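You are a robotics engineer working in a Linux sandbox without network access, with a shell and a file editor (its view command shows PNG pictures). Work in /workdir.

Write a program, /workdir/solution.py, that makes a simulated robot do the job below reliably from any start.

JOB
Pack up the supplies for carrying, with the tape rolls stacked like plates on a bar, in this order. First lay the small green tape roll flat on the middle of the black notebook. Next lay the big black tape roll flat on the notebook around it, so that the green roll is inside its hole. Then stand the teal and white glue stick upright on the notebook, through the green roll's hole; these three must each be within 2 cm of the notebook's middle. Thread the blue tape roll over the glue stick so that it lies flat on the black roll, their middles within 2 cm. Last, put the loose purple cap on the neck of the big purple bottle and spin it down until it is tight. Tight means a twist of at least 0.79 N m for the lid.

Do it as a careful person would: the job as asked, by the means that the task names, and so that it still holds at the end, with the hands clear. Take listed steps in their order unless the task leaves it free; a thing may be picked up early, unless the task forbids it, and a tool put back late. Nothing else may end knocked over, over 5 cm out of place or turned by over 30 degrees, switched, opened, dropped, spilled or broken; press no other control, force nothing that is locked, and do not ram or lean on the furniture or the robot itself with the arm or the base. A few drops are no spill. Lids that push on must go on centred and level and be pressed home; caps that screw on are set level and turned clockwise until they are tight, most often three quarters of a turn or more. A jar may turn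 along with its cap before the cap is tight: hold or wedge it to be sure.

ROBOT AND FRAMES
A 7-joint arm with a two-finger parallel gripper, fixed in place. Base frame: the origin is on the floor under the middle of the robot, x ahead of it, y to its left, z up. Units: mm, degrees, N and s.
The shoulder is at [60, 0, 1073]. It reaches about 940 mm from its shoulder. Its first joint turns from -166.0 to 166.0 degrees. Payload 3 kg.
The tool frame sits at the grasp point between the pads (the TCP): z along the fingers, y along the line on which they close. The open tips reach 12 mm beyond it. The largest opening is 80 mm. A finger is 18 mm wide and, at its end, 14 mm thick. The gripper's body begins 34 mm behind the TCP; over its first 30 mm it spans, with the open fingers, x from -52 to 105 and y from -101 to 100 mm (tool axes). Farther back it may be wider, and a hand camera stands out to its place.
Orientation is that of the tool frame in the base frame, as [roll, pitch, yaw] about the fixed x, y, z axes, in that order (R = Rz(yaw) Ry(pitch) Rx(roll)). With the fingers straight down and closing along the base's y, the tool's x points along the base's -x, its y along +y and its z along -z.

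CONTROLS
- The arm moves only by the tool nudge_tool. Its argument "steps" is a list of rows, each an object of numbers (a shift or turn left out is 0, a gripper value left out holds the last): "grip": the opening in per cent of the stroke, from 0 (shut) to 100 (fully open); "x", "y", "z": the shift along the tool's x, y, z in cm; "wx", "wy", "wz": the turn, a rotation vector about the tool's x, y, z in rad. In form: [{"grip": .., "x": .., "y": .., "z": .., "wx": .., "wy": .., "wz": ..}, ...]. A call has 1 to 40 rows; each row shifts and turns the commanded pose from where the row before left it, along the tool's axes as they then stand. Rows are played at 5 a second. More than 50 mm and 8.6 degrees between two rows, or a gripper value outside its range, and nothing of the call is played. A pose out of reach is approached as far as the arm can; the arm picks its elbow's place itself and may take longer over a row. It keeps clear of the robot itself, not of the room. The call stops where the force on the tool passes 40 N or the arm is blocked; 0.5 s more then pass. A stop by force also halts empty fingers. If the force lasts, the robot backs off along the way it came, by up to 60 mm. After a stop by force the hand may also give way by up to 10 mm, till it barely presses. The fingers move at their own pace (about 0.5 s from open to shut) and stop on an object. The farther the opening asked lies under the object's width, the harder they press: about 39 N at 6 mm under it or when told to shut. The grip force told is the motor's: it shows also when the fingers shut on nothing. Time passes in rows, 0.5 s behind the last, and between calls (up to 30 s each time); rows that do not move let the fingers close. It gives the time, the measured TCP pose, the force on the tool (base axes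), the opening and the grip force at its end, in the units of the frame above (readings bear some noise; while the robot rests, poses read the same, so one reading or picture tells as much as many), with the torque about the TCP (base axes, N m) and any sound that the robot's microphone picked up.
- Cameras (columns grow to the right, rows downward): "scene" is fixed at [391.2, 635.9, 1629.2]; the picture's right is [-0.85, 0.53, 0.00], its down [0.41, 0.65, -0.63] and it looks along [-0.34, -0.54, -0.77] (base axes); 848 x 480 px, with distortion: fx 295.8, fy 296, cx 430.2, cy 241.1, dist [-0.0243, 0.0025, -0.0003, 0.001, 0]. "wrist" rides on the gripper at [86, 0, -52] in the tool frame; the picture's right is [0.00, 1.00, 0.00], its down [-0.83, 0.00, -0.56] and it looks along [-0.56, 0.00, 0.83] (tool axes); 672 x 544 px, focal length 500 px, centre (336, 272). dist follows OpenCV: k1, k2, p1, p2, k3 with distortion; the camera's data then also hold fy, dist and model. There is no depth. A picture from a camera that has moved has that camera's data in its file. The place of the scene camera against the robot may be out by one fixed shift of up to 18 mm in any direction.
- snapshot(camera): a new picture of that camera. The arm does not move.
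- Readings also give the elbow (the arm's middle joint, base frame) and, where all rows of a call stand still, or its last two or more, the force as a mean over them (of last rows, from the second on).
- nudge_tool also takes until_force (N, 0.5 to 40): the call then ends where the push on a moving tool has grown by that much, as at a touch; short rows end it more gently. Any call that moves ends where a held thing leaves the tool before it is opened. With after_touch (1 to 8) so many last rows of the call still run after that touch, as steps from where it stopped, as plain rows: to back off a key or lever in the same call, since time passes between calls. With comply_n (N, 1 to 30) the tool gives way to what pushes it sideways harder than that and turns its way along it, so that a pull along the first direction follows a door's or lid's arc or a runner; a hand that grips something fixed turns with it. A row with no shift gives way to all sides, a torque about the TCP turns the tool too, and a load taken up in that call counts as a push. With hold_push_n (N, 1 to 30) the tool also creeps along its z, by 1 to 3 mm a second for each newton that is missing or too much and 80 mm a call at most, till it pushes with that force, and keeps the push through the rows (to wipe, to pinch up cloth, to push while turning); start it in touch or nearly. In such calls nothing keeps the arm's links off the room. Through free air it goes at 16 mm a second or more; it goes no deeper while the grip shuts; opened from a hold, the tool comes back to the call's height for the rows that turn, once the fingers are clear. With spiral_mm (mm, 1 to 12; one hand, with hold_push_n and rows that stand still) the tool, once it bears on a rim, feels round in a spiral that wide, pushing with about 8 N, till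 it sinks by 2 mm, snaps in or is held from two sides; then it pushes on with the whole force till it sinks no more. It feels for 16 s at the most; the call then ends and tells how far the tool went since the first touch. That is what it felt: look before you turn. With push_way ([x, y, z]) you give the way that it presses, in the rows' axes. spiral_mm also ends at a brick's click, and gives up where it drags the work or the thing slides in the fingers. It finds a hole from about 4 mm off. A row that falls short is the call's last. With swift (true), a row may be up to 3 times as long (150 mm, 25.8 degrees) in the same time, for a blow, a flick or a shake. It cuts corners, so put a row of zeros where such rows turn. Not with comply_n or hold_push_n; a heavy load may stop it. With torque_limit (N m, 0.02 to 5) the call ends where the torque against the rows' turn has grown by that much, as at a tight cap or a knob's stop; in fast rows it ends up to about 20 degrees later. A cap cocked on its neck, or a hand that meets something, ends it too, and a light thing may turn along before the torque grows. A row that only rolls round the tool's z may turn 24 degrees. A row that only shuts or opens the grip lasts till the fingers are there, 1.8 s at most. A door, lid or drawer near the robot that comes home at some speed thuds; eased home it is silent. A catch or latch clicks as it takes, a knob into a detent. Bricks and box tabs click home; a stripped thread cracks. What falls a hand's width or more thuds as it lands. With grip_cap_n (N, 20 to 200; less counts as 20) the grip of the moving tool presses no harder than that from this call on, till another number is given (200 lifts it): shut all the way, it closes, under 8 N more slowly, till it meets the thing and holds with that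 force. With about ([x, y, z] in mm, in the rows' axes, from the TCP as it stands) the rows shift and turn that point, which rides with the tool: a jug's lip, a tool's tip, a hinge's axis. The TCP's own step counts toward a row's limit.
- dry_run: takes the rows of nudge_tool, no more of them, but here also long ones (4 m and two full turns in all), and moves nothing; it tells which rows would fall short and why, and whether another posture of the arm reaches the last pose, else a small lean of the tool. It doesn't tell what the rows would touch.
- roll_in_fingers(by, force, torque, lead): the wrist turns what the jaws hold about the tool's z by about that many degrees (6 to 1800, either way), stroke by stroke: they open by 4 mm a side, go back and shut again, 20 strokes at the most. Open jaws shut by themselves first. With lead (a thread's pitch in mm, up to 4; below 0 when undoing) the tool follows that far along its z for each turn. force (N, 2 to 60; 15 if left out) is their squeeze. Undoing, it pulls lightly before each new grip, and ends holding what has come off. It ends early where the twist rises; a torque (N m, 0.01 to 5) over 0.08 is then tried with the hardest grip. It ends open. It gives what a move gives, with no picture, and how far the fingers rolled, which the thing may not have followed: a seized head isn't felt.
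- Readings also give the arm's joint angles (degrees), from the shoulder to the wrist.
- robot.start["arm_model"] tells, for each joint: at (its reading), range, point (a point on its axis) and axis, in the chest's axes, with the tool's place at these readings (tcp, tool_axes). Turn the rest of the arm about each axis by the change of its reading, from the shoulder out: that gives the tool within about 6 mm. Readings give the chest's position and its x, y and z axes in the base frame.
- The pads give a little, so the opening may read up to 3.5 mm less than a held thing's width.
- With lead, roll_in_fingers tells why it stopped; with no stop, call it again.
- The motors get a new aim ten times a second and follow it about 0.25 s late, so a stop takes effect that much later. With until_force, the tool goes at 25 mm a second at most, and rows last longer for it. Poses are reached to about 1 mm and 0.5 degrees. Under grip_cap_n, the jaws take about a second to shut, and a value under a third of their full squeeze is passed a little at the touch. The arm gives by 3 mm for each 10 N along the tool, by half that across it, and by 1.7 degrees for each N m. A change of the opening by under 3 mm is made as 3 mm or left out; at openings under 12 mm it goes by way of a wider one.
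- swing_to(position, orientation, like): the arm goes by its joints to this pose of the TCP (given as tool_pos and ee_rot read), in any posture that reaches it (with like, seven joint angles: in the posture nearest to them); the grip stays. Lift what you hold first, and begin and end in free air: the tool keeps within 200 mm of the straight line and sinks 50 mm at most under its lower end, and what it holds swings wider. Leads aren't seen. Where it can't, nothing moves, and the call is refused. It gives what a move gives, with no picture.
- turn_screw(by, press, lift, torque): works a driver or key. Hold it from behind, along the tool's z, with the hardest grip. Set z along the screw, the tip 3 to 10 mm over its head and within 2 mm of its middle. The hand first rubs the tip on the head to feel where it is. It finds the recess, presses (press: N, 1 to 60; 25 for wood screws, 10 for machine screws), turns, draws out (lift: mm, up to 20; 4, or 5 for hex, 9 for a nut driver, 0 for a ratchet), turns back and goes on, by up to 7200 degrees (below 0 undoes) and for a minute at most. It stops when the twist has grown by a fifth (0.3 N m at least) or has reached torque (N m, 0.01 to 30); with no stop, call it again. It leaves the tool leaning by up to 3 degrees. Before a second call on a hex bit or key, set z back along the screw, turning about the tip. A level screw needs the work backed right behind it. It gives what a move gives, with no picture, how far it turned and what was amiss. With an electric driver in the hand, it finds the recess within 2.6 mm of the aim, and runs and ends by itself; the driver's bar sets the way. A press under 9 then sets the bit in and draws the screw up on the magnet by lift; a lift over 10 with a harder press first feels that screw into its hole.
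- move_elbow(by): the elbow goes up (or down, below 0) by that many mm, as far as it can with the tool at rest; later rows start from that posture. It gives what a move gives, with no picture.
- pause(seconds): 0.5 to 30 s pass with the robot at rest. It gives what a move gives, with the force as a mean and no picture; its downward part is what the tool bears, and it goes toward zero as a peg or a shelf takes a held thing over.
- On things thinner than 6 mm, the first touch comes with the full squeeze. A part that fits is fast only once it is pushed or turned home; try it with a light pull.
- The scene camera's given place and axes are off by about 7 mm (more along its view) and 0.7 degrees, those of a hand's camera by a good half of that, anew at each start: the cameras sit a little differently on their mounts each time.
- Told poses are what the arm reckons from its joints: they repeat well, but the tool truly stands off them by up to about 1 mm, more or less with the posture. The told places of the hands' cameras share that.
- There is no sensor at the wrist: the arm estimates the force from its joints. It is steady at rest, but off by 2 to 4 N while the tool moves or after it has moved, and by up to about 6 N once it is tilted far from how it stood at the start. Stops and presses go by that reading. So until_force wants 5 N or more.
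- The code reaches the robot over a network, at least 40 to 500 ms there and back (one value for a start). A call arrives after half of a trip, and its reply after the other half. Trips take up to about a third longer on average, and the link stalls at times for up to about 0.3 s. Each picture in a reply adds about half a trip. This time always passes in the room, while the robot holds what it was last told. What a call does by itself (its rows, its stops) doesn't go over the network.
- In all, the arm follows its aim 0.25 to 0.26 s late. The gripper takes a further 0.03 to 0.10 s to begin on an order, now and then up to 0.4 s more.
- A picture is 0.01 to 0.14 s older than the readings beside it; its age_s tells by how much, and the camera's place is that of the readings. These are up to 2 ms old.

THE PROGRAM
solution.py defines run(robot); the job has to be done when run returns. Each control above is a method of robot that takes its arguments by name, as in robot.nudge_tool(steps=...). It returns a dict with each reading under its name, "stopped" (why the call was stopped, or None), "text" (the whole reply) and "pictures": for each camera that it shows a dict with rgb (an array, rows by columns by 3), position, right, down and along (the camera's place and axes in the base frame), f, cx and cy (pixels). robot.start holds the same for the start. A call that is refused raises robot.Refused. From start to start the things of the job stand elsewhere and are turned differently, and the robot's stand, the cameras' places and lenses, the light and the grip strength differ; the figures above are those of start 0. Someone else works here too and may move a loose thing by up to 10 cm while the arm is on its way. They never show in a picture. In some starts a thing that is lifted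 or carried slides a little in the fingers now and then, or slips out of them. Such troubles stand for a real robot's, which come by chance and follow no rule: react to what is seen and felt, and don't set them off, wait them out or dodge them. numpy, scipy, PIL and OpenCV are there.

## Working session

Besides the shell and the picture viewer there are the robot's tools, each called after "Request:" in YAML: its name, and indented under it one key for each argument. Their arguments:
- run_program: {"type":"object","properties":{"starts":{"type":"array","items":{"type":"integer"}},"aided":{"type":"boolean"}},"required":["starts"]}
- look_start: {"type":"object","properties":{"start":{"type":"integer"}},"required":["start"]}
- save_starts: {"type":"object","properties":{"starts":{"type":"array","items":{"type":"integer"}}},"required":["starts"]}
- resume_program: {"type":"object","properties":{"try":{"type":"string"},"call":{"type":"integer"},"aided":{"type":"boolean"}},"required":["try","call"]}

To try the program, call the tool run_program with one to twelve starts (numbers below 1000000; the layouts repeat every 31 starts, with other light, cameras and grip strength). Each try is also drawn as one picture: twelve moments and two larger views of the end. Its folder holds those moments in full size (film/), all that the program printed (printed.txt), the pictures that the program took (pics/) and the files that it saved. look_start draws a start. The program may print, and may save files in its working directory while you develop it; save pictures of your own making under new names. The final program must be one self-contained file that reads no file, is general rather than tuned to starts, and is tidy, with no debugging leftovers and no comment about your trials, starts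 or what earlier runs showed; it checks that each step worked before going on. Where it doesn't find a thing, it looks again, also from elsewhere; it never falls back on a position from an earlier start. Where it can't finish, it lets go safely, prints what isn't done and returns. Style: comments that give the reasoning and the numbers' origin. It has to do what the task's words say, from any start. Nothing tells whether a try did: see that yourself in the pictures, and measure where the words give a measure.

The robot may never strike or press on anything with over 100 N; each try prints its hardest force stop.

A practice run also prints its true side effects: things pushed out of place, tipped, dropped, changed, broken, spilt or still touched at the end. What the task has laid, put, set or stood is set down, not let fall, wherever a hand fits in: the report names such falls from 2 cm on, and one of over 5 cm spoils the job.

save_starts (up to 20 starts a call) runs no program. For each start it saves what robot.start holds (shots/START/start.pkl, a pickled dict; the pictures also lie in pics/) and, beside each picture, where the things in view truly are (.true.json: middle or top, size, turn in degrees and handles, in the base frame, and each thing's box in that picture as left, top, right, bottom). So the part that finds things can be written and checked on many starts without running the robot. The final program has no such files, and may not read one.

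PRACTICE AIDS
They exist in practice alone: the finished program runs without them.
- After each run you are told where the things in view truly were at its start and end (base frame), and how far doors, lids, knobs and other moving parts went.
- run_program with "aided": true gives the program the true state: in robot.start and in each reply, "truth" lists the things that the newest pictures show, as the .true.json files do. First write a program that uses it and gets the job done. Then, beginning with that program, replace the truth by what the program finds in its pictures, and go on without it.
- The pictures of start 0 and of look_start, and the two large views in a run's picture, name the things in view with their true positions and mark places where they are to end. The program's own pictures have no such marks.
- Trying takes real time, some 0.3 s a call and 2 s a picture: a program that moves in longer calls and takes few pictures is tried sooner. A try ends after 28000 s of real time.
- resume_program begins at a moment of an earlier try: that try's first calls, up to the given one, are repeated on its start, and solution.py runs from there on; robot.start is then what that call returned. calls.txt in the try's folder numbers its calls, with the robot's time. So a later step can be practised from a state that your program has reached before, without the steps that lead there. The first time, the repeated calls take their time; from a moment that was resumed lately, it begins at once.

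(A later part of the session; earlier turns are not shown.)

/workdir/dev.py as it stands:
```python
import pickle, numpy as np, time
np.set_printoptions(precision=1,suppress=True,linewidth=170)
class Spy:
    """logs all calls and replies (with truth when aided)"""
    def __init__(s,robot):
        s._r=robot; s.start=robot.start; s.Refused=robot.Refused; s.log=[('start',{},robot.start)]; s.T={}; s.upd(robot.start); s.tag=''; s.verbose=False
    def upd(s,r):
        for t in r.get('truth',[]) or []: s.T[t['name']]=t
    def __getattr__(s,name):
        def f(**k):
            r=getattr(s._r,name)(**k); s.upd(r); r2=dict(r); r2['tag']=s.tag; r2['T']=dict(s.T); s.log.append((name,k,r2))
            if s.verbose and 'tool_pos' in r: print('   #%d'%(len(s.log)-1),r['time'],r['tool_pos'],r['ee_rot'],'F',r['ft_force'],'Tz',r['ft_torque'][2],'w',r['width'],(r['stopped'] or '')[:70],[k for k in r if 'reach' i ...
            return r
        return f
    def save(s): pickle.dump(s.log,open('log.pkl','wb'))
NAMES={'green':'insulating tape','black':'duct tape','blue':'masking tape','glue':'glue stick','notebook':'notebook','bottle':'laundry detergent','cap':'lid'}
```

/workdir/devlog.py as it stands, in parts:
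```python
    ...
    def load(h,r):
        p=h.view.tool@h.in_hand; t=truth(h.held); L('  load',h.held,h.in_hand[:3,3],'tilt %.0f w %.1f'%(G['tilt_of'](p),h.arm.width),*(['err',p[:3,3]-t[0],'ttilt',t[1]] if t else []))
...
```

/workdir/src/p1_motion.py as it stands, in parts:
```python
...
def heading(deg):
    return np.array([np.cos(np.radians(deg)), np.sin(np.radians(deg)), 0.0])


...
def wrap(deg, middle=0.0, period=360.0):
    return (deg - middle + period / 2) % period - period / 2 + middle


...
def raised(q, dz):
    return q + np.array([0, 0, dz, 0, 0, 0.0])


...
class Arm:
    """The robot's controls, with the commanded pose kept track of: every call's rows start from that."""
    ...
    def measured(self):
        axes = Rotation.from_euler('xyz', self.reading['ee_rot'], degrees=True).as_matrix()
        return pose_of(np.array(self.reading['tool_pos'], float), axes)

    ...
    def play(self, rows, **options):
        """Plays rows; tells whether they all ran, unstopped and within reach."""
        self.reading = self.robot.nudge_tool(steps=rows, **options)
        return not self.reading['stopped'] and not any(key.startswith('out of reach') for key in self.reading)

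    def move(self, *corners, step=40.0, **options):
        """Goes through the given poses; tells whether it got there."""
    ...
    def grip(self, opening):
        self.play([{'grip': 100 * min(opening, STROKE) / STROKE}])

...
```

```bash
cd /workdir && grep -l -i "turn_screw" runs/*/calls.txt; for f in $(grep -l -i "turn_screw" runs/*/calls.txt); do d=$(dirname $f); echo $d; grep -n turn_screw $f; cut -c1-420 $d/printed.txt | tail -25; done; cat lib.py
```

```text
runs/012_start6/calls.txt
runs/012_start6
34:34 83.1 s turn_screw
    lid [362.0, 499.0, 1177.0] 0 B [362.0, 499.0, 1051.0] -156.0 0 rel 18.0
nudge  t 49.9 [362.3, 498.9, 1171.4] [-179.4, 0.1, -80.0] F [-0.6, -0.5, 31.6] T [-0.37, -0.11, 0.67] w 56.3 32.8  
    lid [362.0, 499.0, 1177.0] 0 B [362.0, 499.0, 1051.0] -163.0 0 rel 19.0
nudge  t 51.5 [361.9, 499.4, 1171.3] [-179.4, 0.2, -88.1] F [0.6, -1.9, 29.9] T [-0.19, 0.1, 0.57] w 56.3 32.8  
    lid [362.0, 499.0, 1177.0] 0 B [362.0, 499.0, 1051.0] -170.0 0 rel 20.0
nudge  t 52.7 [361.9, 499.3, 1171.4] [-179.5, 0.2, -88.4] F [1.2, 0.6, 12.4] T [0.04, -0.08, 0.37] w 56.3 33.3  
nudge  t 53.9 [362.0, 499.2, 1171.4] [-179.4, 0.0, -88.6] F [0.8, 0.6, 5.6] T [0.06, -0.21, 0.29] w 56.3 33.2  
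FINE 19.125 [19.0, 20.0, 19.0, 19.0, 19.0, 19.0, 19.0, 19.0] [0.6, 1.2, 7.0] [-0.04, -0.2, -0.25]
turn_  t 83.1 [360.4, 492.1, 1171.9] [-173.8, 3.1, -95.4] F [0.3, -1.5, 0.8] T [-0.13, 0.1, 0.13] w 58.0 32.8 the force on the tool passed its limit at 42 N (the readings are from after the stop); the {'stops so far': '1, the hardest at 42 N', 'turned': 3.0}
time: 83.1
tool_pos: [360.4, 492.1, 1171.9]
ee_rot: [-173.8, 3.1, -95.4]
ft_force: [0.3, -1.5, 0.8]
ft_torque: [-0.13, 0.1, 0.13]
width: 58.0
gripper_force: 32.8
joint angles: [48.4, -0.9, 11.4, 106.1, -4.4, 69.5, -23.3]
elbow: [98.2, 67.0, 1390.3]
chest position: [-0.1, -0.0, 1073.0]
chest axes: [[1.0, 0.0, 0.0], [0.0, 1.0, 0.0001], [0.0, -0.0001, 1.0]]
stops so far: 1, the hardest at 42 N
stopped: the force on the tool passed its limit at 42 N (the readings are from after the stop); the commanded pose is now the measured one
turned: 3.0
    lid [361.0, 492.0, 1177.0] 0 B [361.0, 491.0, 1052.0] -178.0 0 rel 19.0
FINE 19.375 [19.0, 19.0, 19.0, 19.0, 20.0, 20.0, 19.0, 20.0] [-1.9, 0.4, -1.7] [0.29, 0.54, 0.0]
import numpy as np, time, pickle
from scipy.spatial.transform import Rotation as Rot
np.set_printoptions(precision=2,suppress=True,linewidth=160)
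def pose(r):
    return np.array(r['tool_pos'],float), Rot.from_euler('xyz',r['ee_rot'],degrees=True).as_matrix()
def down(yaw,lean=0):
    return Rot.from_euler('z',yaw,degrees=True).as_matrix()@Rot.from_euler('y',-lean,degrees=True).as_matrix()@np.diag([-1.,1,-1])
def rows(p0,R0,p1,R1,step=40,ang=7.5,grip=None):
    rv=Rot.from_matrix(R0.T@R1).as_rotvec()
    n=int(max(1,np.ceil(np.linalg.norm(p1-p0)/step),np.ceil(np.degrees(np.linalg.norm(rv))/ang)))
    out=[];R=R0
    for i in range(n):
        d=R.T@(p1-p0)/n/10; w=rv/n
        o=dict(x=d[0],y=d[1],z=d[2],wx=w[0],wy=w[1],wz=w[2])
        o={k:float(v) for k,v in o.items()}
        if grip is not None:o['grip']=grip
        out.append(o); R=R@Rot.from_rotvec(w).as_matrix()
    return out
def az(c): return np.degrees(np.arctan2(c[1],c[0]-60))
class B:
    def __init__(s,robot):
        s.robot=robot; s.r=robot.start; s.log=[]; s.T={}; s.upd(s.r)
    def upd(s,r):
        for t in r.get('truth',[]): s.T[t['name']]=t
    def show(s,tag,r=None):
        r=r or s.r
        extra={k:v for k,v in r.items() if k not in('stopped','text','time','tool_pos','ee_rot','ft_force','ft_torque','width','gripper_force','joint angles','elbow',"joints allow a turn about the tool's z of",'chest position','chest axes','truth','pictures')}
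        print(tag,'t',r['time'],r['tool_pos'],r['ee_rot'],'F',r['ft_force'],'T',r['ft_torque'],'w',r['width'],r['gripper_force'],(r['stopped'] or '')[:90],{k:v for k,v in extra.items() if not k.startswith('stopped')} or '')
    def call(s,name,tag='',**k):
        s.r=getattr(s.robot,name)(**k); s.upd(s.r); s.show(name[:5]+' '+tag); return s.r
    def go(s,p,R=None,grip=None,step=40,ang=7.5,**k):
        p0,R0=pose(s.r); R=R0 if R is None else R
        return s.call('nudge_tool',str(np.round(p,1)),steps=rows(p0,R0,np.array(p,float),R,step,ang,grip=grip),**k)
    def up(s,dz,**k): return s.go(pose(s.r)[0]+[0,0,dz],**k)
    def grip(s,w,**k): return s.call('nudge_tool','grip',steps=[dict(grip=w/.8)],**k)
    def snap(s,c='wrist',tag=''):
        q=s.robot.snapshot(camera=c); s.upd(q); s.log.append(dict(tag=tag,pic=q['pictures'][c],r={k:v for k,v in s.r.items() if k!='pictures'},truth=dict(s.T)))
        if c=='wrist':
            p,R=pose(s.r); print('  cam in tool',R.T@(q['pictures'][c]['position']-p))
        return q
    def th(s,*names):
        for n in names:
            t=s.T.get(n); print('   ',n,t and (t['centre'],t['yaw'],t['tilt'],t['foot_top_z']))
    def save(s): pickle.dump(s.log,open('log.pkl','wb'))
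    def rel(s):
        l=s.T['lid'];d=s.T['laundry detergent']; print('    lid',l['centre'],l['tilt'],'B',d['centre'],d['yaw'],d['tilt'],'rel',(d['yaw']-l['yaw'])%360)
    def fine(s,n=8):
        v=[]
        for i in range(n):
            s.r=s.robot.nudge_tool(steps=[dict(wz=np.radians(-1.37))]); s.upd(s.r)
            v.append((s.T['laundry detergent']['yaw']-s.T['lid']['yaw'])%360)
        print('FINE',np.mean(v),v,s.r['ft_force'],s.r['ft_torque'])
    def tq(s,tag='',n=4):
        v=[];f=[]
        for i in range(n):
            s.r=s.robot.nudge_tool(steps=[{}]); s.upd(s.r); v.append(s.r['ft_torque'][2]); f.append(s.r['ft_force'][2])
        d=s.T['laundry detergent']
        print(tag,'yaw',s.r['ee_rot'][2],'tq',v,'Fz %.1f'%np.mean(f),'B',d['yaw'],d['handles'][0][:2],'rel',(d['yaw']-s.T['lid']['yaw'])%360)
    def push(s,F):
        for i in range(5):
            s.r=s.robot.nudge_tool(steps=[{}]*3); f=s.r['mean force'][2]
            if abs(f-F)<.8 or s.r['stopped']: break
            d=(F-f)/3.4/10*.9
            s.r=s.robot.nudge_tool(steps=[dict(z=d/2)]*2)
        s.upd(s.r); s.show('push')
```

```bash
cd /workdir && cat > capx.py <<'E'
import sys; sys.path.insert(0,'/workdir')
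from dev import *
exec(open('/workdir/src/p1_motion.py').read())
np.set_printoptions(precision=2,suppress=True,linewidth=170)
class X:
    def __init__(s,robot): s.r=Spy(robot); s.arm=Arm(s.r)
    def rel(s): return (s.r.T['laundry detergent']['yaw']-s.r.T['lid']['yaw'])%360
    def tell(s,t=''):
        R=s.arm.reading; m=s.arm.measured(); d=s.r.T['laundry detergent']
        print(t,'cmd %.1f lag %.2f'%(s.arm.aim[3],m[3]-s.arm.aim[3]),'tilt',m[4:],'F',R['ft_force'],'T',R['ft_torque'],'B',d['centre'][:2],d['yaw'],d['tilt'],'rel',s.rel(),(R['stopped'] or '')[:48])
    def press(s,force):
        for _ in range(6):
            missing=force-s.arm.reading['ft_force'][2]
            if abs(missing)<.7: break
            s.arm.move(raised(s.arm.aim,-np.clip(.9*missing/3.3,-12,5)),step=2)
    def spin(s,a,**k): return s.arm.move(np.array([*s.arm.aim[:3],a,*s.arm.aim[4:]]),**k)
    def fine(s,n=8):
        v=[]
        for i in range(n): s.spin(s.arm.aim[3]+1.37); v.append(s.rel())
        return np.mean(v)
E
cat > solution.py <<'E'
exec(open('/workdir/capx.py').read())
def run(robot):
    x=X(robot); a=x.arm; q=a.aim.copy()
    a.move(raised(q,4)); x.spin(60)
    for s in (55,50,48,46,45): x.spin(s); x.tell('air')
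    a.move(q); a.grip(0); x.press(34); x.tell('pressed')
    for s in (20,5,0): x.spin(s); x.tell()
    for s in np.arange(-3,-40,-2): x.spin(s); x.tell()
    x.press(0); print(x.fine())
E
```

```text
(no output)
```

Request:
resume_program:
  try: "runs/027_start6"
  call: 212
  aided: true

```text
start 6: the program ran to its end; ended at 395 s after 50 calls; force stops 2, the hardest at 46 N; side effects: masking tape was let fall 2 cm into its place; picture: runs/028_start6/film.png
truly, at the start (base frame, mm): insulating tape middle [260.0, 397.0, 919.0], turned -143.0 degrees; notebook middle [509.0, 368.0, 916.0], turned 45.0 degrees; duct tape middle [808.0, 97.0, 934.0], turned 58.0 degrees; glue stick middle [473.0, 185.0, 958.0], turned 127.0 degrees; masking tape middle [605.0, 133.0, 922.0], turned -135.0 degrees; laundry detergent middle [363.0, 499.0, 1051.0], turned -150.0 degrees; lid middle [177.0, 573.0, 930.0], turned 45.0 degrees
truly, at the end (base frame, mm): insulating tape middle [259.0, 400.0, 919.0], turned -144.0 degrees; notebook middle [529.0, 307.0, 916.0], turned 40.0 degrees; duct tape middle [808.0, 99.0, 934.0], turned 57.0 degrees; glue stick middle [507.0, 372.0, 971.0], turned 151.0 degrees; masking tape middle [511.0, 362.0, 935.0], turned -111.0 degrees; laundry detergent middle [322.0, 511.0, 1051.0], turned -115.0 degrees; lid middle [332.0, 631.0, 939.0], turned -164.0 degrees; tape measure middle [481.0, 608.0, 943.0], turned 115.0 degrees; door key middle [369.0, 697.0, 911.0], turned 75.0 degrees; pencil middle [622.0, 453.0, 914.0], turned 127.0 degrees; marker pen middle [665.0, 509.0, 919.0], turned 142.0 degrees
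truly, parts that move: tool drawer slides from 0 (shut) to 420 (open) mm: 0 at the start, 0 to 0 on the way, 0 at the end; kettle switch turns from 0 (shut) to 14 (open) degrees: 0 at the start, 0 to 0 on the way, 0 at the end; kettle lid turns from 0 (shut) to 82 (open) degrees: -0 at the start, -0 to -0 on the way, -0 at the end; tape drawer slides from 0 (shut) to 420 (open) mm: 0 at the start, 0 to 0 on the way, 0 at the end
.03 tilt [-3.6 -0.7] F [4.1, 10.2, 20.8] T [-0.29, 0.02, 0.3] B [320.0, 518.0] -112.0 0 rel 52.0 
 cmd 5.0 lag 0.32 tilt [-3.8 -0.3] F [3.7, 6.9, 22.4] T [-0.41, -0.18, 0.3] B [319.0, 513.0] -117.0 2 rel 47.0 
 cmd 0.0 lag 0.49 tilt [-3.9 -0.3] F [3.9, 6.5, 23.3] T [-0.55, -0.04, 0.21] B [318.0, 511.0] -118.0 2 rel 46.0 
 cmd -3.0 lag 0.19 tilt [-3.9 -0.4] F [4.7, 8.2, 22.0] T [-0.7, 0.02, 0.32] B [317.0, 511.0] -118.0 3 rel 46.0 
 cmd -5.0 lag 0.41 tilt [-3.9 -0.3] F [4.2, 8.7, 21.4] T [-0.86, -0.11, 0.34] B [317.0, 510.0] -118.0 3 rel 46.0 
 cmd -7.0 lag 0.46 tilt [-4.  -0.4] F [3.1, 7.1, 21.4] T [-0.65, -0.35, 0.37] B [316.0, 510.0] -119.0 3 rel 45.0 
 cmd -9.0 lag 0.36 tilt [-3.8 -0.5] F [4.7, 7.0, 22.9] T [-0.64, -0.14, 0.4] B [316.0, 510.0] -119.0 3 rel 45.0 
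 cmd -11.0 lag 0.44 tilt [-4.  -0.5] F [3.2, 7.8, 23.1] T [-0.74, -0.18, 0.35] B [315.0, 509.0] -119.0 3 rel 45.0 
 cmd -13.0 lag 0.42 tilt [-3.8 -0.4] F [4.2, 7.5, 23.7] T [-0.65, -0.09, 0.4] B [315.0, 509.0] -119.0 4 rel 45.0 
 cmd -15.0 lag 0.22 tilt [-3.8 -0.2] F [3.0, 8.1, 25.1] T [-0.73, -0.14, 0.34] B [315.0, 509.0] -119.0 4 rel 45.0 
 cmd -17.0 lag 0.39 tilt [-4.  -0.3] F [4.0, 8.4, 23.7] T [-0.78, -0.02, 0.37] B [314.0, 509.0] -119.0 4 rel 45.0 
 cmd -19.0 lag 0.32 tilt [-3.9 -0.3] F [5.3, 7.6, 24.3] T [-0.65, 0.06, 0.38] B [314.0, 509.0] -119.0 4 rel 45.0 
 cmd -21.0 lag 0.21 tilt [-4.2 -0.4] F [5.1, 8.1, 25.4] T [-0.77, 0.03, 0.35] B [313.0, 508.0] -119.0 4 rel 45.0 
 cmd -23.0 lag 0.37 tilt [-4.3 -0.1] F [6.0, 8.4, 24.8] T [-0.98, -0.07, 0.4] B [313.0, 508.0] -119.0 4 rel 45.0 
 cmd -25.0 lag 0.47 tilt [-4.2 -0.2] F [4.9, 6.8, 25.1] T [-0.92, -0.19, 0.44] B [313.0, 507.0] -119.0 4 rel 45.0 
 cmd -27.0 lag 0.46 tilt [-4.2 -0.3] F [4.6, 6.9, 25.9] T [-0.92, -0.25, 0.43] B [313.0, 507.0] -119.0 5 rel 45.0 
 cmd -29.0 lag 0.27 tilt [-4.5 -0. ] F [5.4, 7.7, 25.8] T [-1.0, -0.18, 0.32] B [312.0, 507.0] -119.0 5 rel 45.0 
 cmd -31.0 lag 0.42 tilt [-4.5 -0.2] F [3.7, 7.7, 25.9] T [-1.08, -0.38, 0.34] B [312.0, 506.0] -119.0 5 rel 45.0 
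 cmd -33.0 lag 0.65 tilt [-4.4 -0.2] F [5.2, 7.8, 26.9] T [-1.08, -0.22, 0.37] B [312.0, 506.0] -119.0 5 rel 45.0 
 cmd -35.0 lag 0.57 tilt [-4.5 -0.4] F [4.8, 8.2, 26.6] T [-1.15, -0.24, 0.46] B [311.0, 506.0] -120.0 5 rel 44.0 
 cmd -37.0 lag 0.46 tilt [-4.5 -0.4] F [6.8, 9.6, 28.3] T [-1.3, -0.06, 0.46] B [311.0, 506.0] -120.0 6 rel 44.0 
 cmd -39.0 lag 0.60 tilt [-4.5  0. ] F [6.3, 8.8, 25.2] T [-1.15, -0.08, 0.47] B [310.0, 506.0] -120.0 6 rel 44.0 
49.0
```

```bash
cd /workdir && head -20 runs/008_start6/calls.txt && cut -c1-200 runs/008_start6/printed.txt | head -40
```

```text
1 2.9 s nudge_tool
2 5.3 s nudge_tool
3 6.9 s nudge_tool
4 8.6 s nudge_tool
5 11.0 s nudge_tool
6 13.2 s nudge_tool
7 18.9 s nudge_tool
8 21.1 s nudge_tool
9 22.5 s nudge_tool
10 26.5 s nudge_tool
11 28.2 s nudge_tool
12 30.4 s nudge_tool
13 32.0 s nudge_tool
14 35.7 s nudge_tool
15 37.6 s nudge_tool
16 39.4 s nudge_tool
17 40.6 s nudge_tool
18 41.8 s nudge_tool
19 43.0 s nudge_tool
20 44.2 s nudge_tool
nudge [ 177.  573. 1260.] t 2.9 [176.9, 572.7, 1260.9] [179.9, 0.2, -101.3] F [-0.5, -0.6, 1.1] T [-0.09, -0.06, 0.07] w 80.0 0.0  
nudge [177. 573. 960.] t 5.3 [177.4, 572.9, 959.7] [179.9, 0.0, -101.6] F [1.1, -0.6, -0.5] T [0.03, 0.01, 0.15] w 80.0 0.1  
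nudge [177. 573. 928.] t 6.9 [177.2, 572.5, 928.2] [179.9, 0.0, -101.6] F [-0.5, -0.2, 0.3] T [-0.01, -0.06, 0.12] w 80.0 0.1  
nudge grip t 8.6 [177.2, 572.5, 928.2] [179.9, 0.0, -101.6] F [-0.4, -0.2, -0.1] T [-0.02, -0.05, 0.13] w 57.3 33.0  {'mean force': [-0.45, -0.13, 0.24]}
nudge [ 177.  573. 1240.] t 11.0 [175.4, 573.8, 1239.4] [-180.0, -0.2, -101.5] F [-0.7, -0.6, -0.9] T [0.06, -0.07, 0.12] w 57.3 33.0  
nudge [ 363.  499. 1240.] t 13.2 [362.9, 498.3, 1241.8] [-179.9, 0.0, -62.0] F [-0.3, 0.2, 1.6] T [-0.1, -0.03, -0.05] w 57.3 32.8  
nudge [ 363.  499. 1160.] t 18.9 [363.8, 498.8, 1177.7] [180.0, 0.0, -61.6] F [2.1, 1.1, 1.0] T [0.09, 0.23, 0.0] w 57.3 33.1 stopped in row 24: the force on the tool changed by as much as was asked; 
    lid [363.0, 499.0, 1179.0] 0 B [363.0, 499.0, 1051.0] -150.0 0 rel 125.0
nudge  t 21.1 [363.4, 499.1, 1176.7] [179.7, 0.0, -175.4] F [1.1, 1.1, 8.3] T [-0.14, 0.27, 0.13] w 57.3 33.0  
    lid [363.0, 499.0, 1178.0] 0 B [363.0, 499.0, 1051.0] -150.0 0 rel 239.0
nudge  t 22.5 [363.4, 499.1, 1176.5] [179.7, 0.0, -175.4] F [0.6, 0.2, 0.9] T [-0.03, 0.19, 0.15] w 72.2 0.1  {'mean force': [0.81, 0.27, 1.18]}
nudge [ 363.  499. 1176.] t 26.5 [363.1, 498.7, 1173.1] [179.9, -0.2, -41.4] F [0.3, -0.5, 0.9] T [-0.02, 0.12, -0.08] w 72.2 0.1  
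nudge grip t 28.2 [363.3, 498.9, 1173.1] [179.9, -0.2, -41.4] F [-0.3, -1.0, 0.6] T [0.04, 0.04, -0.07] w 57.5 33.0  {'mean force': [0.02, -0.63, 0.73]}
nudge  t 30.4 [363.8, 498.8, 1172.0] [179.9, 0.0, -155.3] F [3.0, -0.9, 8.5] T [0.14, 0.27, 0.11] w 57.5 32.4  
    lid [363.0, 499.0, 1177.0] 0 B [363.0, 499.0, 1051.0] -150.0 0 rel 353.0
nudge  t 32.0 [363.8, 498.8, 1172.0] [179.8, 0.0, -155.3] F [0.6, -0.2, 2.1] T [-0.02, 0.11, 0.08] w 71.4 0.0  {'mean force': [0.69, -0.19, 2.08]}
nudge [ 363.  499. 1176.] t 35.7 [363.0, 499.0, 1172.0] [180.0, -0.3, -41.1] F [-1.5, -0.2, 1.7] T [0.03, -0.17, 0.02] w 71.4 0.0  
nudge grip t 37.6 [363.0, 499.1, 1172.0] [-180.0, -0.4, -41.3] F [1.2, 1.0, 1.0] T [0.01, -0.16, 0.04] w 56.5 33.4  {'mean force': [0.19, 0.58, 1.41]}
    lid [363.0, 499.0, 1177.0] 0 B [363.0, 499.0, 1051.0] -150.0 0 rel 353.0
nudge  t 39.4 [363.0, 499.0, 1172.0] [180.0, -0.3, -41.3] F [-0.8, -0.2, 4.9] T [-0.01, -0.13, 0.03] w 56.5 32.7  {'mean force': [-0.52, 0.02, 4.38]}
nudge  t 40.6 [363.0, 499.1, 1172.0] [-180.0, -0.3, -45.3] F [4.5, 0.2, 3.8] T [0.01, 0.18, 0.06] w 56.5 33.5  
    lid [363.0, 499.0, 1177.0] 0 B [363.0, 499.0, 1051.0] -150.0 0 rel 357.0
nudge  t 41.8 [363.0, 499.1, 1171.9] [-180.0, -0.3, -49.3] F [2.6, -0.3, 4.1] T [0.0, -0.09, 0.09] w 56.5 33.3  
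    lid [363.0, 499.0, 1177.0] 0 B [363.0, 499.0, 1051.0] -150.0 0 rel 1.0
nudge  t 43.0 [363.1, 499.1, 1171.9] [-180.0, -0.3, -53.2] F [2.0, 1.1, 5.4] T [-0.09, 0.03, 0.17] w 56.5 33.2  
    lid [363.0, 499.0, 1177.0] 0 B [363.0, 499.0, 1051.0] -150.0 0 rel 5.0
nudge  t 44.2 [363.1, 499.0, 1171.8] [-180.0, -0.3, -57.3] F [3.3, -2.0, 4.6] T [0.07, 0.14, 0.25] w 56.5 33.4  
    lid [363.0, 499.0, 1177.0] 0 B [363.0, 499.0, 1051.0] -150.0 0 rel 9.0
nudge  t 45.5 [363.0, 498.6, 1171.8] [179.9, -0.3, -60.8] F [2.2, -0.1, 6.9] T [-0.2, 0.14, 0.32] w 56.5 33.0  
    lid [363.0, 498.0, 1177.0] 0 B [363.0, 498.0, 1051.0] -151.0 0 rel 11.0
nudge  t 46.7 [362.5, 498.4, 1171.7] [179.9, -0.3, -64.6] F [1.1, -0.5, 5.2] T [-0.18, 0.15, 0.42] w 56.5 33.0  
    lid [362.0, 498.0, 1177.0] 0 B [362.0, 498.0, 1051.0] -154.0 0 rel 12.0
nudge  t 47.9 [362.0, 498.7, 1171.7] [179.9, -0.3, -68.9] F [-0.2, -1.6, 3.2] T [-0.1, 0.09, 0.33] w 56.5 33.1  
    lid [362.0, 498.0, 1177.0] 0 B [362.0, 498.0, 1051.0] -158.0 0 rel 12.0
nudge  t 49.1 [361.9, 498.4, 1171.7] [179.9, -0.3, -73.1] F [0.2, 0.1, 4.5] T [-0.29, 0.35, 0.35] w 56.5 32.9  
    lid [362.0, 498.0, 1177.0] 0 B [362.0, 498.0, 1051.0] -162.0 0 rel 12.0
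nudge  t 51.5 [361.9, 498.4, 1171.6] [180.0, -0.3, -73.1] F [-1.5, 0.6, 9.6] T [-0.36, 0.32, 0.29] w 56.5 33.3  {'mean force': [-1.23, 0.53, 9.17]}
nudge  t 53.1 [361.8, 498.5, 1171.6] [180.0, -0.2, -80.7] F [-1.3, -3.2, 10.6] T [-0.03, 0.07, 0.34] w 56.5 32.8  
    lid [362.0, 498.0, 1177.0] 0 B [362.0, 498.0, 1051.0] -168.0 0 rel 14.0
nudge  t 54.8 [362.0, 498.0, 1171.8] [-180.0, -0.1, -88.7] F [-0.2, -1.7, 9.6] T [0.03, 0.29, 0.33] w 56.5 33.3  
```

```bash
cd /workdir && cat > solution.py <<'E'
exec(open('/workdir/capx.py').read())
def run(robot):
    x=X(robot); a=x.arm; a.grip(80); q=a.aim.copy(); q[3:]=[20,0,0]
    x.spin(50)
    for s in (40,36,34,32,30,28,26,24,22,20): x.spin(s); x.tell('air')
    a.move(q); a.move(raised(q,-20),step=4,until_force=6); a.grip(0); x.press(35); x.tell('pressed')
    for s in np.arange(18,-22,-2): x.spin(s); x.tell()
    x.press(0); print(x.fine())
E
```

```text
(no output)
```

Request:
resume_program:
  try: "runs/008_start6"
  call: 15
  aided: true

```text
start 6: the program ran to its end; ended at 100 s after 55 calls; force stops 0; side effects: laundry detergent/cap is still touched; picture: runs/029_start6/film.png
truly, at the start (base frame, mm): insulating tape middle [260.0, 397.0, 919.0], turned -143.0 degrees; notebook middle [509.0, 368.0, 916.0], turned 45.0 degrees; duct tape middle [808.0, 97.0, 934.0], turned 58.0 degrees; glue stick middle [473.0, 185.0, 958.0], turned 127.0 degrees; masking tape middle [605.0, 133.0, 922.0], turned -135.0 degrees; laundry detergent middle [363.0, 499.0, 1051.0], turned -150.0 degrees; lid middle [177.0, 573.0, 930.0], turned 45.0 degrees
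truly, at the end (base frame, mm): insulating tape middle [260.0, 397.0, 919.0], turned -143.0 degrees; notebook middle [509.0, 368.0, 916.0], turned 45.0 degrees; duct tape middle [808.0, 97.0, 934.0], turned 58.0 degrees; glue stick middle [473.0, 185.0, 958.0], turned 127.0 degrees; masking tape middle [605.0, 133.0, 922.0], turned -135.0 degrees; laundry detergent middle [363.0, 499.0, 1051.0], turned -153.0 degrees; lid middle [363.0, 499.0, 1177.0], turned -172.0 degrees; tape measure middle [481.0, 608.0, 943.0], turned 115.0 degrees; door key middle [369.0, 697.0, 911.0], turned 75.0 degrees; pencil middle [622.0, 453.0, 914.0], turned 127.0 degrees; marker pen middle [665.0, 509.0, 919.0], turned 142.0 degrees
.  0.4] F [-0.1, 0.1, 1.2] T [-0.2, -0.06, 0.07] B [363.0, 499.0] -150.0 0 rel 353.0 
pressed cmd 19.9 lag -0.07 tilt [-0.1 -0.7] F [1.3, -3.1, 32.9] T [-0.1, 0.24, 0.14] B [363.0, 499.0] -150.0 0 rel 353.0 
 cmd 18.0 lag 0.25 tilt [-0.1 -0.7] F [-1.2, -5.0, 34.1] T [-0.01, -0.1, 0.08] B [363.0, 499.0] -150.0 0 rel 355.0 
 cmd 16.0 lag 0.15 tilt [-0.1 -0.7] F [1.4, -3.5, 33.1] T [-0.09, 0.15, 0.12] B [363.0, 499.0] -150.0 0 rel 357.0 
 cmd 14.0 lag 0.25 tilt [-0.1 -0.7] F [1.4, -4.9, 34.1] T [0.03, 0.16, 0.12] B [363.0, 499.0] -150.0 0 rel 359.0 
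 cmd 12.0 lag 0.25 tilt [ 0.  -0.8] F [1.9, -2.1, 34.3] T [-0.38, 0.24, 0.18] B [363.0, 499.0] -150.0 0 rel 1.0 
 cmd 10.0 lag 0.35 tilt [-0.1 -0.8] F [0.3, -3.4, 33.9] T [-0.17, 0.07, 0.17] B [363.0, 499.0] -150.0 0 rel 3.0 
 cmd 8.0 lag 0.45 tilt [-0.1 -0.8] F [-0.1, -2.6, 34.5] T [-0.21, 0.06, 0.14] B [363.0, 499.0] -150.0 0 rel 5.0 
 cmd 6.0 lag 0.26 tilt [ 0.  -0.9] F [1.4, -0.9, 33.2] T [-0.31, 0.04, 0.19] B [363.0, 499.0] -150.0 0 rel 7.0 
 cmd 4.0 lag 0.25 tilt [-0.1 -0.8] F [2.0, -3.2, 33.1] T [-0.17, 0.2, 0.26] B [363.0, 499.0] -150.0 0 rel 9.0 
 cmd 2.0 lag 0.76 tilt [-0.1 -0.9] F [2.4, -1.1, 32.5] T [-0.15, 0.17, 0.35] B [363.0, 499.0] -150.0 0 rel 11.0 
 cmd 0.0 lag 0.66 tilt [-0.1 -0.9] F [0.0, -3.4, 34.2] T [-0.28, -0.07, 0.33] B [363.0, 499.0] -150.0 0 rel 13.0 
 cmd -2.0 lag 1.06 tilt [ 0.  -0.9] F [1.0, -4.0, 34.7] T [-0.33, -0.02, 0.48] B [363.0, 499.0] -150.0 0 rel 14.0 
 cmd -4.0 lag 1.25 tilt [-0. -1.] F [3.8, 0.1, 33.8] T [-0.45, 0.22, 0.53] B [363.0, 499.0] -151.0 0 rel 15.0 
 cmd -6.0 lag 1.09 tilt [-0.1 -0.9] F [-0.3, -3.8, 33.2] T [-0.15, -0.03, 0.48] B [362.0, 499.0] -152.0 0 rel 16.0 
 cmd -8.0 lag 1.29 tilt [-0.  -0.9] F [-0.7, -0.1, 34.7] T [-0.52, -0.13, 0.72] B [362.0, 499.0] -152.0 0 rel 18.0 
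 cmd -10.0 lag 1.60 tilt [ 0.1 -1. ] F [-1.6, -0.1, 32.6] T [-0.47, -0.29, 0.7] B [362.0, 499.0] -153.0 0 rel 18.0 
 cmd -12.0 lag 1.19 tilt [ 0.1 -1. ] F [0.0, 0.9, 32.4] T [-0.53, -0.06, 0.61] B [362.0, 499.0] -155.0 0 rel 19.0 
 cmd -14.0 lag 1.37 tilt [ 0.1 -0.9] F [-0.6, 1.4, 34.5] T [-0.54, -0.13, 0.72] B [362.0, 500.0] -157.0 0 rel 19.0 
 cmd -16.0 lag 1.49 tilt [ 0.1 -0.9] F [-0.3, -0.3, 34.9] T [-0.39, -0.14, 0.89] B [362.0, 500.0] -158.0 0 rel 19.0 
 cmd -18.0 lag 1.60 tilt [ 0.1 -0.9] F [0.1, -0.1, 34.3] T [-0.47, -0.12, 0.86] B [362.0, 500.0] -160.0 0 rel 19.0 
 cmd -20.0 lag 1.21 tilt [ 0.1 -0.9] F [2.7, -0.8, 34.3] T [-0.3, 0.0, 0.84] B [362.0, 499.0] -162.0 0 rel 20.0 
19.125
```

```bash
cd /workdir && head -11 runs/029_start6/printed.txt | cut -c1-120; python3 - <<'E'
import pickle
S=pickle.load(open('/workdir/shots/6/start.pkl','rb'))
print([k for k in S]); 
import json,glob
for f in glob.glob('/workdir/shots/6/pics/*true.json'):
    for t in json.load(open(f)):
        if t['name'] in('lid','laundry detergent'): print(t)
E
```

```text
air cmd 40.0 lag 0.04 tilt [-0.   0.3] F [-0.5, -1.2, 1.2] T [0.07, -0.07, 0.06] B [363.0, 499.0] -150.0 0 rel 353.0 
air cmd 36.0 lag -0.14 tilt [-0.   0.3] F [0.7, -0.3, 0.9] T [-0.04, 0.06, 0.13] B [363.0, 499.0] -150.0 0 rel 353.0 
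air cmd 34.0 lag -0.14 tilt [-0.   0.3] F [0.2, 0.2, 0.6] T [-0.08, 0.03, 0.14] B [363.0, 499.0] -150.0 0 rel 353.0 
air cmd 32.0 lag 0.16 tilt [-0.   0.3] F [0.1, 0.4, 1.1] T [-0.14, 0.03, 0.14] B [363.0, 499.0] -150.0 0 rel 353.0 
air cmd 30.0 lag -0.04 tilt [0.  0.4] F [0.8, 1.2, 1.1] T [-0.21, 0.07, 0.11] B [363.0, 499.0] -150.0 0 rel 353.0 
air cmd 28.0 lag -0.24 tilt [-0.   0.4] F [0.4, 0.3, 1.1] T [-0.12, -0.01, 0.1] B [363.0, 499.0] -150.0 0 rel 353.0 
air cmd 26.0 lag 0.06 tilt [0.  0.4] F [0.0, 0.3, 0.8] T [-0.16, -0.06, 0.07] B [363.0, 499.0] -150.0 0 rel 353.0 
air cmd 24.0 lag 0.16 tilt [0.  0.4] F [0.7, 1.1, -0.4] T [-0.21, 0.01, 0.1] B [363.0, 499.0] -150.0 0 rel 353.0 
air cmd 22.0 lag -0.13 tilt [-0.   0.4] F [1.7, -1.0, 0.2] T [-0.02, 0.13, 0.07] B [363.0, 499.0] -150.0 0 rel 353.0 
air cmd 20.0 lag -0.13 tilt [0.  0.4] F [-0.1, 0.1, 1.2] T [-0.2, -0.06, 0.07] B [363.0, 499.0] -150.0 0 rel 353.0 
pressed cmd 19.9 lag -0.07 tilt [-0.1 -0.7] F [1.3, -3.1, 32.9] T [-0.1, 0.24, 0.14] B [363.0, 499.0] -150.0 0 rel 353.0
['stopped', 'text', 'time', 'tool_pos', 'ee_rot', 'ft_force', 'ft_torque', 'width', 'gripper_force', 'joint angles', 'elbow', 'chest position', 'chest axes', 'pictures', 'arm_model']Traceback (most recent call last):
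  File "<stdin>", line 7, in <module>
TypeError: string indices must be integers, not 'str'
```

```bash
cd /workdir && cat > solution.py <<'E'
exec(open('/workdir/capx.py').read())
def run(robot):
    x=X(robot); a=x.arm; a.grip(80); q=a.aim.copy(); q[3:]=[20,0,0]
    a.move(q); a.move(raised(q,-20),step=4,until_force=6); a.grip(0); x.press(25); x.tell('pressed')
    print(x.r.T['laundry detergent'])
    h=heading(x.r.T['laundry detergent']['yaw'])
    for d in (4,4,4,4,4,-10,-10,-10,-10): 
        a.move(a.aim+np.r_[d*h,0,0,0],step=3); x.tell('%.1f'%(np.array(a.reading['ft_force'])@h))
E
```

```text
(no output)
```

Request:
resume_program:
  try: "runs/008_start6"
  call: 15
  aided: true

```text
start 6: the program ran to its end; ended at 65 s after 19 calls; force stops 0; side effects: laundry detergent/cap is still touched; picture: runs/030_start6/film.png
truly, at the start (base frame, mm): insulating tape middle [260.0, 397.0, 919.0], turned -143.0 degrees; notebook middle [509.0, 368.0, 916.0], turned 45.0 degrees; duct tape middle [808.0, 97.0, 934.0], turned 58.0 degrees; glue stick middle [473.0, 185.0, 958.0], turned 127.0 degrees; masking tape middle [605.0, 133.0, 922.0], turned -135.0 degrees; laundry detergent middle [363.0, 499.0, 1051.0], turned -150.0 degrees; lid middle [177.0, 573.0, 930.0], turned 45.0 degrees
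truly, at the end (base frame, mm): insulating tape middle [260.0, 397.0, 919.0], turned -143.0 degrees; notebook middle [509.0, 368.0, 916.0], turned 45.0 degrees; duct tape middle [808.0, 97.0, 934.0], turned 58.0 degrees; glue stick middle [473.0, 185.0, 958.0], turned 127.0 degrees; masking tape middle [605.0, 133.0, 922.0], turned -135.0 degrees; laundry detergent middle [373.0, 507.0, 1053.0], turned -150.0 degrees; lid middle [375.0, 509.0, 1178.0], turned -144.0 degrees; tape measure middle [481.0, 608.0, 943.0], turned 115.0 degrees; pencil middle [622.0, 453.0, 914.0], turned 127.0 degrees; marker pen middle [665.0, 509.0, 919.0], turned 142.0 degrees
pressed cmd 19.9 lag 0.02 tilt [-0.2 -0.6] F [2.1, -2.8, 23.3] T [-0.05, 0.24, 0.12] B [363.0, 499.0] -150.0 0 rel 353.0 
{'name': 'laundry detergent', 'centre': [363.0, 499.0, 1051.0], 'size': [165.0, 92.0, 283.0], 'yaw': -150.0, 'tilt': 0, 'foot_top_z': [910.0, 1193.0], 'handles': [[304.0, 466.0, 1073.0]]}
-8.7 cmd 19.9 lag 0.15 tilt [-0.3 -0.7] F [7.8, 3.8, 25.1] T [-0.11, 0.25, 0.01] B [362.0, 499.0] -150.0 0 rel 353.0 
-10.1 cmd 19.9 lag 0.06 tilt [-0.8 -1.1] F [9.0, 4.7, 23.5] T [0.2, -0.08, 0.05] B [360.0, 498.0] -150.0 1 rel 353.0 
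-12.3 cmd 19.9 lag 0.20 tilt [-1.3 -1.4] F [10.5, 6.4, 24.6] T [-0.01, -0.3, 0.07] B [358.0, 497.0] -150.0 2 rel 353.0 
-10.3 cmd 19.9 lag 0.13 tilt [-1.7 -1.7] F [8.2, 6.4, 23.1] T [0.17, -0.81, 0.08] B [357.0, 496.0] -150.0 2 rel 353.0 
-10.2 cmd 19.9 lag 0.28 tilt [-2.1 -1.9] F [9.0, 4.9, 26.9] T [0.39, -1.06, 0.1] B [355.0, 495.0] -149.0 3 rel 353.0 
-10.9 cmd 19.9 lag 0.25 tilt [-0.7 -0.7] F [10.0, 4.5, 25.1] T [-0.2, -0.06, 0.14] B [359.0, 497.0] -149.0 1 rel 354.0 
3.9 cmd 19.9 lag 0.22 tilt [0. 0.] F [-2.4, -3.6, 23.2] T [-0.23, 0.05, 0.06] B [361.0, 499.0] -149.0 0 rel 354.0 
-1.6 cmd 19.9 lag 0.24 tilt [-0.1 -0.8] F [0.7, 2.0, 19.0] T [0.06, 0.1, 0.1] B [369.0, 505.0] -150.0 0 rel 353.0 
11.5 cmd 19.9 lag 0.19 tilt [0.7 0. ] F [-9.7, -6.1, 24.2] T [-0.36, 0.5, 0.17] B [372.0, 507.0] -150.0 1 rel 354.0
```

```bash
cd /workdir && cat > solution.py <<'E'
exec(open('/workdir/capx.py').read())
def run(robot):
    x=X(robot); a=x.arm; a.grip(80); q=a.aim.copy(); q[3:]=[20,0,0]
    a.move(q); a.move(raised(q,-20),step=4,until_force=6); z=a.aim[2]; a.grip(0); x.press(34); x.spin(-18); x.tell('slow'); x.press(0); x.spin(-5); x.tell('back')
    q[2]=z+2
    for it,(op,k,n) in enumerate(((64,0,3),(64,0,3),(64,1,3),(80,0,3),(80,0,3))):
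        a.grip(op); q[3]=40; a.move(q)
        rows=[dict(wz=float(np.radians(25.5)),**({'grip':0} if i>=k else {})) for i in range(n)]
        b0=x.r.T['laundry detergent']['yaw']
        a.play(rows,swift=True); a.aim=a.measured(); x.tell('hit %s'%((op,k,n),))
        d=wrap(b0-x.r.T['laundry detergent']['yaw']); x.spin(a.aim[3]+d-12); print('  turned',d,'fine',x.fine())
E
```

```text
(no output)
```

Request:
resume_program:
  try: "runs/008_start6"
  call: 15
  aided: true

```text
start 6: the program ran to its end; ended at 143 s after 78 calls; force stops 0; side effects: laundry detergent/cap is still touched; picture: runs/031_start6/film.png
truly, at the start (base frame, mm): insulating tape middle [260.0, 397.0, 919.0], turned -143.0 degrees; notebook middle [509.0, 368.0, 916.0], turned 45.0 degrees; duct tape middle [808.0, 97.0, 934.0], turned 58.0 degrees; glue stick middle [473.0, 185.0, 958.0], turned 127.0 degrees; masking tape middle [605.0, 133.0, 922.0], turned -135.0 degrees; laundry detergent middle [363.0, 499.0, 1051.0], turned -150.0 degrees; lid middle [177.0, 573.0, 930.0], turned 45.0 degrees
truly, at the end (base frame, mm): insulating tape middle [260.0, 397.0, 919.0], turned -143.0 degrees; notebook middle [509.0, 368.0, 916.0], turned 45.0 degrees; duct tape middle [808.0, 97.0, 934.0], turned 58.0 degrees; glue stick middle [473.0, 185.0, 958.0], turned 127.0 degrees; masking tape middle [605.0, 133.0, 922.0], turned -135.0 degrees; laundry detergent middle [363.0, 500.0, 1051.0], turned -157.0 degrees; lid middle [363.0, 500.0, 1177.0], turned -178.0 degrees; tape measure middle [481.0, 608.0, 943.0], turned 115.0 degrees; pencil middle [622.0, 453.0, 914.0], turned 127.0 degrees; marker pen middle [665.0, 509.0, 919.0], turned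 142.0 degrees
slow cmd -18.0 lag 1.41 tilt [-0.  -0.9] F [0.1, -1.3, 31.1] T [-0.15, 0.05, 0.71] B [361.0, 499.0] -159.0 0 rel 21.0 
back cmd -5.0 lag -0.21 tilt [ 0.1 -0.3] F [0.6, 0.4, 0.3] T [0.35, -0.47, -0.01] B [363.0, 499.0] -148.0 0 rel 20.0 
hit (64, 0, 3) cmd -36.4 lag 0.00 tilt [-0.2 -0.1] F [2.3, -1.4, 2.1] T [0.01, 0.14, 0.13] B [362.0, 499.0] 138.0 0 rel 20.0 
  turned 74.0 fine 20.0
hit (64, 0, 3) cmd -36.4 lag 0.00 tilt [-0.1  0.4] F [-0.2, 0.4, 2.2] T [-0.14, 0.07, 0.15] B [363.0, 499.0] 138.0 0 rel 20.0 
  turned 73.0 fine 20.125
hit (64, 1, 3) cmd -36.5 lag 0.00 tilt [-0.2 -0.1] F [-1.3, -0.1, 1.5] T [-0.13, -0.01, 0.25] B [363.0, 499.0] 154.0 0 rel 21.0 
  turned 55.0 fine 20.375
hit (80, 0, 3) cmd -36.7 lag 0.00 tilt [-0.1 -0.1] F [-2.2, -2.2, 1.3] T [-0.05, 0.06, 0.26] B [363.0, 500.0] 140.0 0 rel 21.0 
  turned 67.0 fine 20.625
hit (80, 0, 3) cmd -36.3 lag 0.00 tilt [ 0.3 -0.2] F [-0.9, -0.8, 1.6] T [-0.05, -0.07, 0.06] B [363.0, 499.0] 135.0 0 rel 21.0 
  turned 70.0 fine 21.0
```

```bash
cd /workdir && cat > solution.py <<'E'
exec(open('/workdir/capx.py').read())
def run(robot):
    x=X(robot); a=x.arm; a.grip(80); q=a.aim.copy(); q[3:]=[20,0,0]
    a.move(q); a.move(raised(q,-20),step=4,until_force=6); z=a.aim[2]; a.grip(0); x.press(34); x.spin(-18); x.tell('slow'); x.press(0); x.spin(-5); x.tell('back')
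    q[2]=z+2
    for it,(op,k,n,F) in enumerate(((80,0,2,15),(80,0,2,25),(80,0,2,25),(80,0,2,31),(80,0,2,31),(80,1,3,31))):
        a.grip(op); q[3]=30; a.move(q); x.press(F)
        rows=[dict(wz=float(np.radians(25.5)),**({'grip':0} if i>=k else {})) for i in range(n)]
        b0=x.r.T['laundry detergent']['yaw']
        ok=a.play(rows,swift=True); a.aim=a.measured() if not ok else a.aim-[0,0,0,25.5*n,0,0]; x.tell('hit %s'%((op,k,n,F),))
        d=wrap(b0-x.r.T['laundry detergent']['yaw']); x.press(0); x.spin(a.aim[3]+d-11); print('  turned',d,'fine',x.fine())
E
```

```text
(no output)
```

Request:
resume_program:
  try: "runs/008_start6"
  call: 15
  aided: true

```text
start 6: the program ran to its end; ended at 234 s after 160 calls; force stops 0; side effects: laundry detergent/cap is still touched; picture: runs/032_start6/film.png
truly, at the start (base frame, mm): insulating tape middle [260.0, 397.0, 919.0], turned -143.0 degrees; notebook middle [509.0, 368.0, 916.0], turned 45.0 degrees; duct tape middle [808.0, 97.0, 934.0], turned 58.0 degrees; glue stick middle [473.0, 185.0, 958.0], turned 127.0 degrees; masking tape middle [605.0, 133.0, 922.0], turned -135.0 degrees; laundry detergent middle [363.0, 499.0, 1051.0], turned -150.0 degrees; lid middle [177.0, 573.0, 930.0], turned 45.0 degrees
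truly, at the end (base frame, mm): insulating tape middle [260.0, 397.0, 919.0], turned -143.0 degrees; notebook middle [509.0, 368.0, 916.0], turned 45.0 degrees; duct tape middle [808.0, 97.0, 934.0], turned 58.0 degrees; glue stick middle [473.0, 185.0, 958.0], turned 127.0 degrees; masking tape middle [605.0, 133.0, 922.0], turned -135.0 degrees; laundry detergent middle [362.0, 500.0, 1051.0], turned -154.0 degrees; lid middle [362.0, 500.0, 1177.0], turned -176.0 degrees; tape measure middle [481.0, 608.0, 943.0], turned 115.0 degrees; pencil middle [622.0, 453.0, 914.0], turned 127.0 degrees; marker pen middle [665.0, 509.0, 919.0], turned 142.0 degrees
slow cmd -18.0 lag 1.41 tilt [-0.  -0.9] F [0.1, -1.3, 31.1] T [-0.15, 0.05, 0.71] B [361.0, 499.0] -159.0 0 rel 21.0 
back cmd -5.0 lag -0.21 tilt [ 0.1 -0.3] F [0.6, 0.4, 0.3] T [0.35, -0.47, -0.01] B [363.0, 499.0] -148.0 0 rel 20.0 
hit (80, 0, 2, 15) cmd -21.0 lag 0.50 tilt [-0.  -0.3] F [-1.3, -0.4, 12.6] T [0.0, -0.17, 0.31] B [362.0, 501.0] 168.0 0 rel 21.0 
  turned 44.0 fine 20.25
hit (80, 0, 2, 25) cmd -21.0 lag 0.69 tilt [-0.1 -0.6] F [0.8, -1.1, 23.2] T [-0.19, 0.08, 0.34] B [364.0, 501.0] 161.0 0 rel 21.0 
  turned 49.0 fine 20.25
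hit (80, 0, 2, 25) cmd -21.0 lag 0.30 tilt [ 0.  -0.6] F [1.7, -1.7, 26.2] T [0.08, 0.12, 0.15] B [364.0, 500.0] 167.0 0 rel 21.0 
  turned 42.0 fine 21.0
hit (80, 0, 2, 31) cmd -21.0 lag 0.65 tilt [-0.1 -0.7] F [0.5, -0.7, 27.2] T [-0.18, -0.12, 0.27] B [363.0, 500.0] 158.0 0 rel 21.0 
  turned 49.0 fine 20.875
hit (80, 0, 2, 31) cmd -21.0 lag 0.79 tilt [ 0.1 -0.8] F [-0.4, 0.3, 28.9] T [-0.28, 0.12, 0.35] B [361.0, 501.0] 161.0 0 rel 21.0 
  turned 45.0 fine 21.25
hit (80, 1, 3, 31) cmd -46.5 lag 0.44 tilt [ 0.2 -0.6] F [-1.2, -1.1, 30.3] T [-0.06, 0.22, 0.07] B [363.0, 499.0] 150.0 0 rel 21.0 
  turned 56.0 fine 21.125
```

```bash
cd /workdir && cat >> capx.py <<'E'
    def ready(s,F=34):
        a=s.arm; a.grip(80); q=a.aim.copy(); q[3:]=[20,0,0]
        a.move(q); a.move(raised(q,-20),step=4,until_force=6); s.z=a.aim[2]; a.grip(0); s.press(F); s.spin(-18); s.tell('slow')
    def rock(s,cyc,F,calls,tag=''):
        a=s.arm; rows=[dict(wz=float(-np.radians(w)),z=float(dz/10)) for w,dz in cyc]*(40//len(cyc)); out=[]
        for c in range(calls):
            s.press(F); ok=a.play(rows,swift=True); out.append('%d%s'%(s.rel(),'' if ok else '!'+a.reading['stopped'][38:50]))
            if not ok: a.aim=a.measured(); s.spin(-18)
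        s.tell(tag+' '+' '.join(out)); s.press(0); s.spin(-18); print('   fine',s.fine()); s.spin(-18)
E
cat > solution.py <<'E'
exec(open('/workdir/capx.py').read())
def run(robot):
    x=X(robot); x.ready()
    for s in (-14,-10,-6,-2): x.spin(s); x.tell('undo')
    x.spin(-18); x.tell()
    x.rock([(13,0),(25.5,0),(-25.5,0),(-13,0)],33,4,'V1')
    x.rock([(13,0),(25.5,0),(-25.5,0),(-13,0)],33,4,'V1')
    x.rock([(13,0),(25.5,5),(-25.5,0),(-13,-5)],17,4,'V3')
    x.rock([(13,0),(25.5,5),(-25.5,0),(-13,-5)],19,4,'V3')
E
```

```text
(no output)
```

Request:
resume_program:
  try: "runs/008_start6"
  call: 15
  aided: true

```text
start 6: the program ran to its end; ended at 322 s after 138 calls; force stops 0; side effects: laundry detergent/cap is still touched; picture: runs/033_start6/film.png
truly, at the start (base frame, mm): insulating tape middle [260.0, 397.0, 919.0], turned -143.0 degrees; notebook middle [509.0, 368.0, 916.0], turned 45.0 degrees; duct tape middle [808.0, 97.0, 934.0], turned 58.0 degrees; glue stick middle [473.0, 185.0, 958.0], turned 127.0 degrees; masking tape middle [605.0, 133.0, 922.0], turned -135.0 degrees; laundry detergent middle [363.0, 499.0, 1051.0], turned -150.0 degrees; lid middle [177.0, 573.0, 930.0], turned 45.0 degrees
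truly, at the end (base frame, mm): insulating tape middle [260.0, 397.0, 919.0], turned -143.0 degrees; notebook middle [509.0, 368.0, 916.0], turned 45.0 degrees; duct tape middle [808.0, 97.0, 934.0], turned 58.0 degrees; glue stick middle [473.0, 185.0, 958.0], turned 127.0 degrees; masking tape middle [605.0, 133.0, 922.0], turned -135.0 degrees; laundry detergent middle [362.0, 500.0, 1051.0], turned -156.0 degrees; lid middle [362.0, 500.0, 1177.0], turned 177.0 degrees; tape measure middle [481.0, 608.0, 943.0], turned 115.0 degrees; door key middle [369.0, 697.0, 911.0], turned 75.0 degrees; pencil middle [622.0, 453.0, 914.0], turned 127.0 degrees; marker pen middle [665.0, 509.0, 919.0], turned 142.0 degrees
slow cmd -18.0 lag 1.41 tilt [-0.  -0.9] F [0.1, -1.3, 31.1] T [-0.15, 0.05, 0.71] B [361.0, 499.0] -159.0 0 rel 21.0 
undo cmd -14.0 lag -1.29 tilt [ 0.  -0.9] F [-0.2, 1.3, 30.7] T [-0.42, 0.11, -0.52] B [361.0, 499.0] -158.0 0 rel 20.0 
undo cmd -10.0 lag -1.07 tilt [ 0.  -0.9] F [-2.8, -2.2, 32.1] T [-0.39, -0.02, -0.66] B [362.0, 499.0] -154.0 0 rel 20.0 
undo cmd -6.0 lag -1.21 tilt [ 0.  -0.9] F [2.2, -0.9, 31.4] T [0.14, 0.14, -0.64] B [362.0, 500.0] -150.0 0 rel 20.0 
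undo cmd -2.0 lag -0.96 tilt [ 0.  -0.9] F [-0.4, -0.6, 29.9] T [0.08, 0.21, -0.52] B [362.0, 500.0] -146.0 0 rel 20.0 
 cmd -18.0 lag 1.04 tilt [ 0.  -0.9] F [-1.7, 0.0, 32.2] T [-0.49, 0.0, 0.64] B [362.0, 500.0] -159.0 0 rel 21.0 
V1 22 23 25 26 cmd -18.0 lag 0.90 tilt [ 0. -1.] F [2.2, 1.4, 32.9] T [-0.24, 0.16, 0.58] B [361.0, 500.0] -155.0 0 rel 26.0 
   fine 25.625
V1 27 27 27 28 cmd -18.0 lag 0.97 tilt [-0. -1.] F [0.3, 1.0, 34.0] T [-0.27, 0.27, 0.44] B [361.0, 500.0] -153.0 0 rel 28.0 
   fine 27.625
V3 28 28 28 27 cmd -18.0 lag 0.51 tilt [ 0.  -0.7] F [0.5, 1.0, 18.1] T [-0.15, 0.08, 0.21] B [361.0, 500.0] -155.0 0 rel 27.0 
   fine 27.625
V3 27 27 28 28 cmd -18.0 lag 0.71 tilt [-0.1 -0.7] F [0.4, 1.3, 18.6] T [-0.11, -0.1, 0.63] B [362.0, 499.0] -155.0 0 rel 28.0 
   fine 27.375
```

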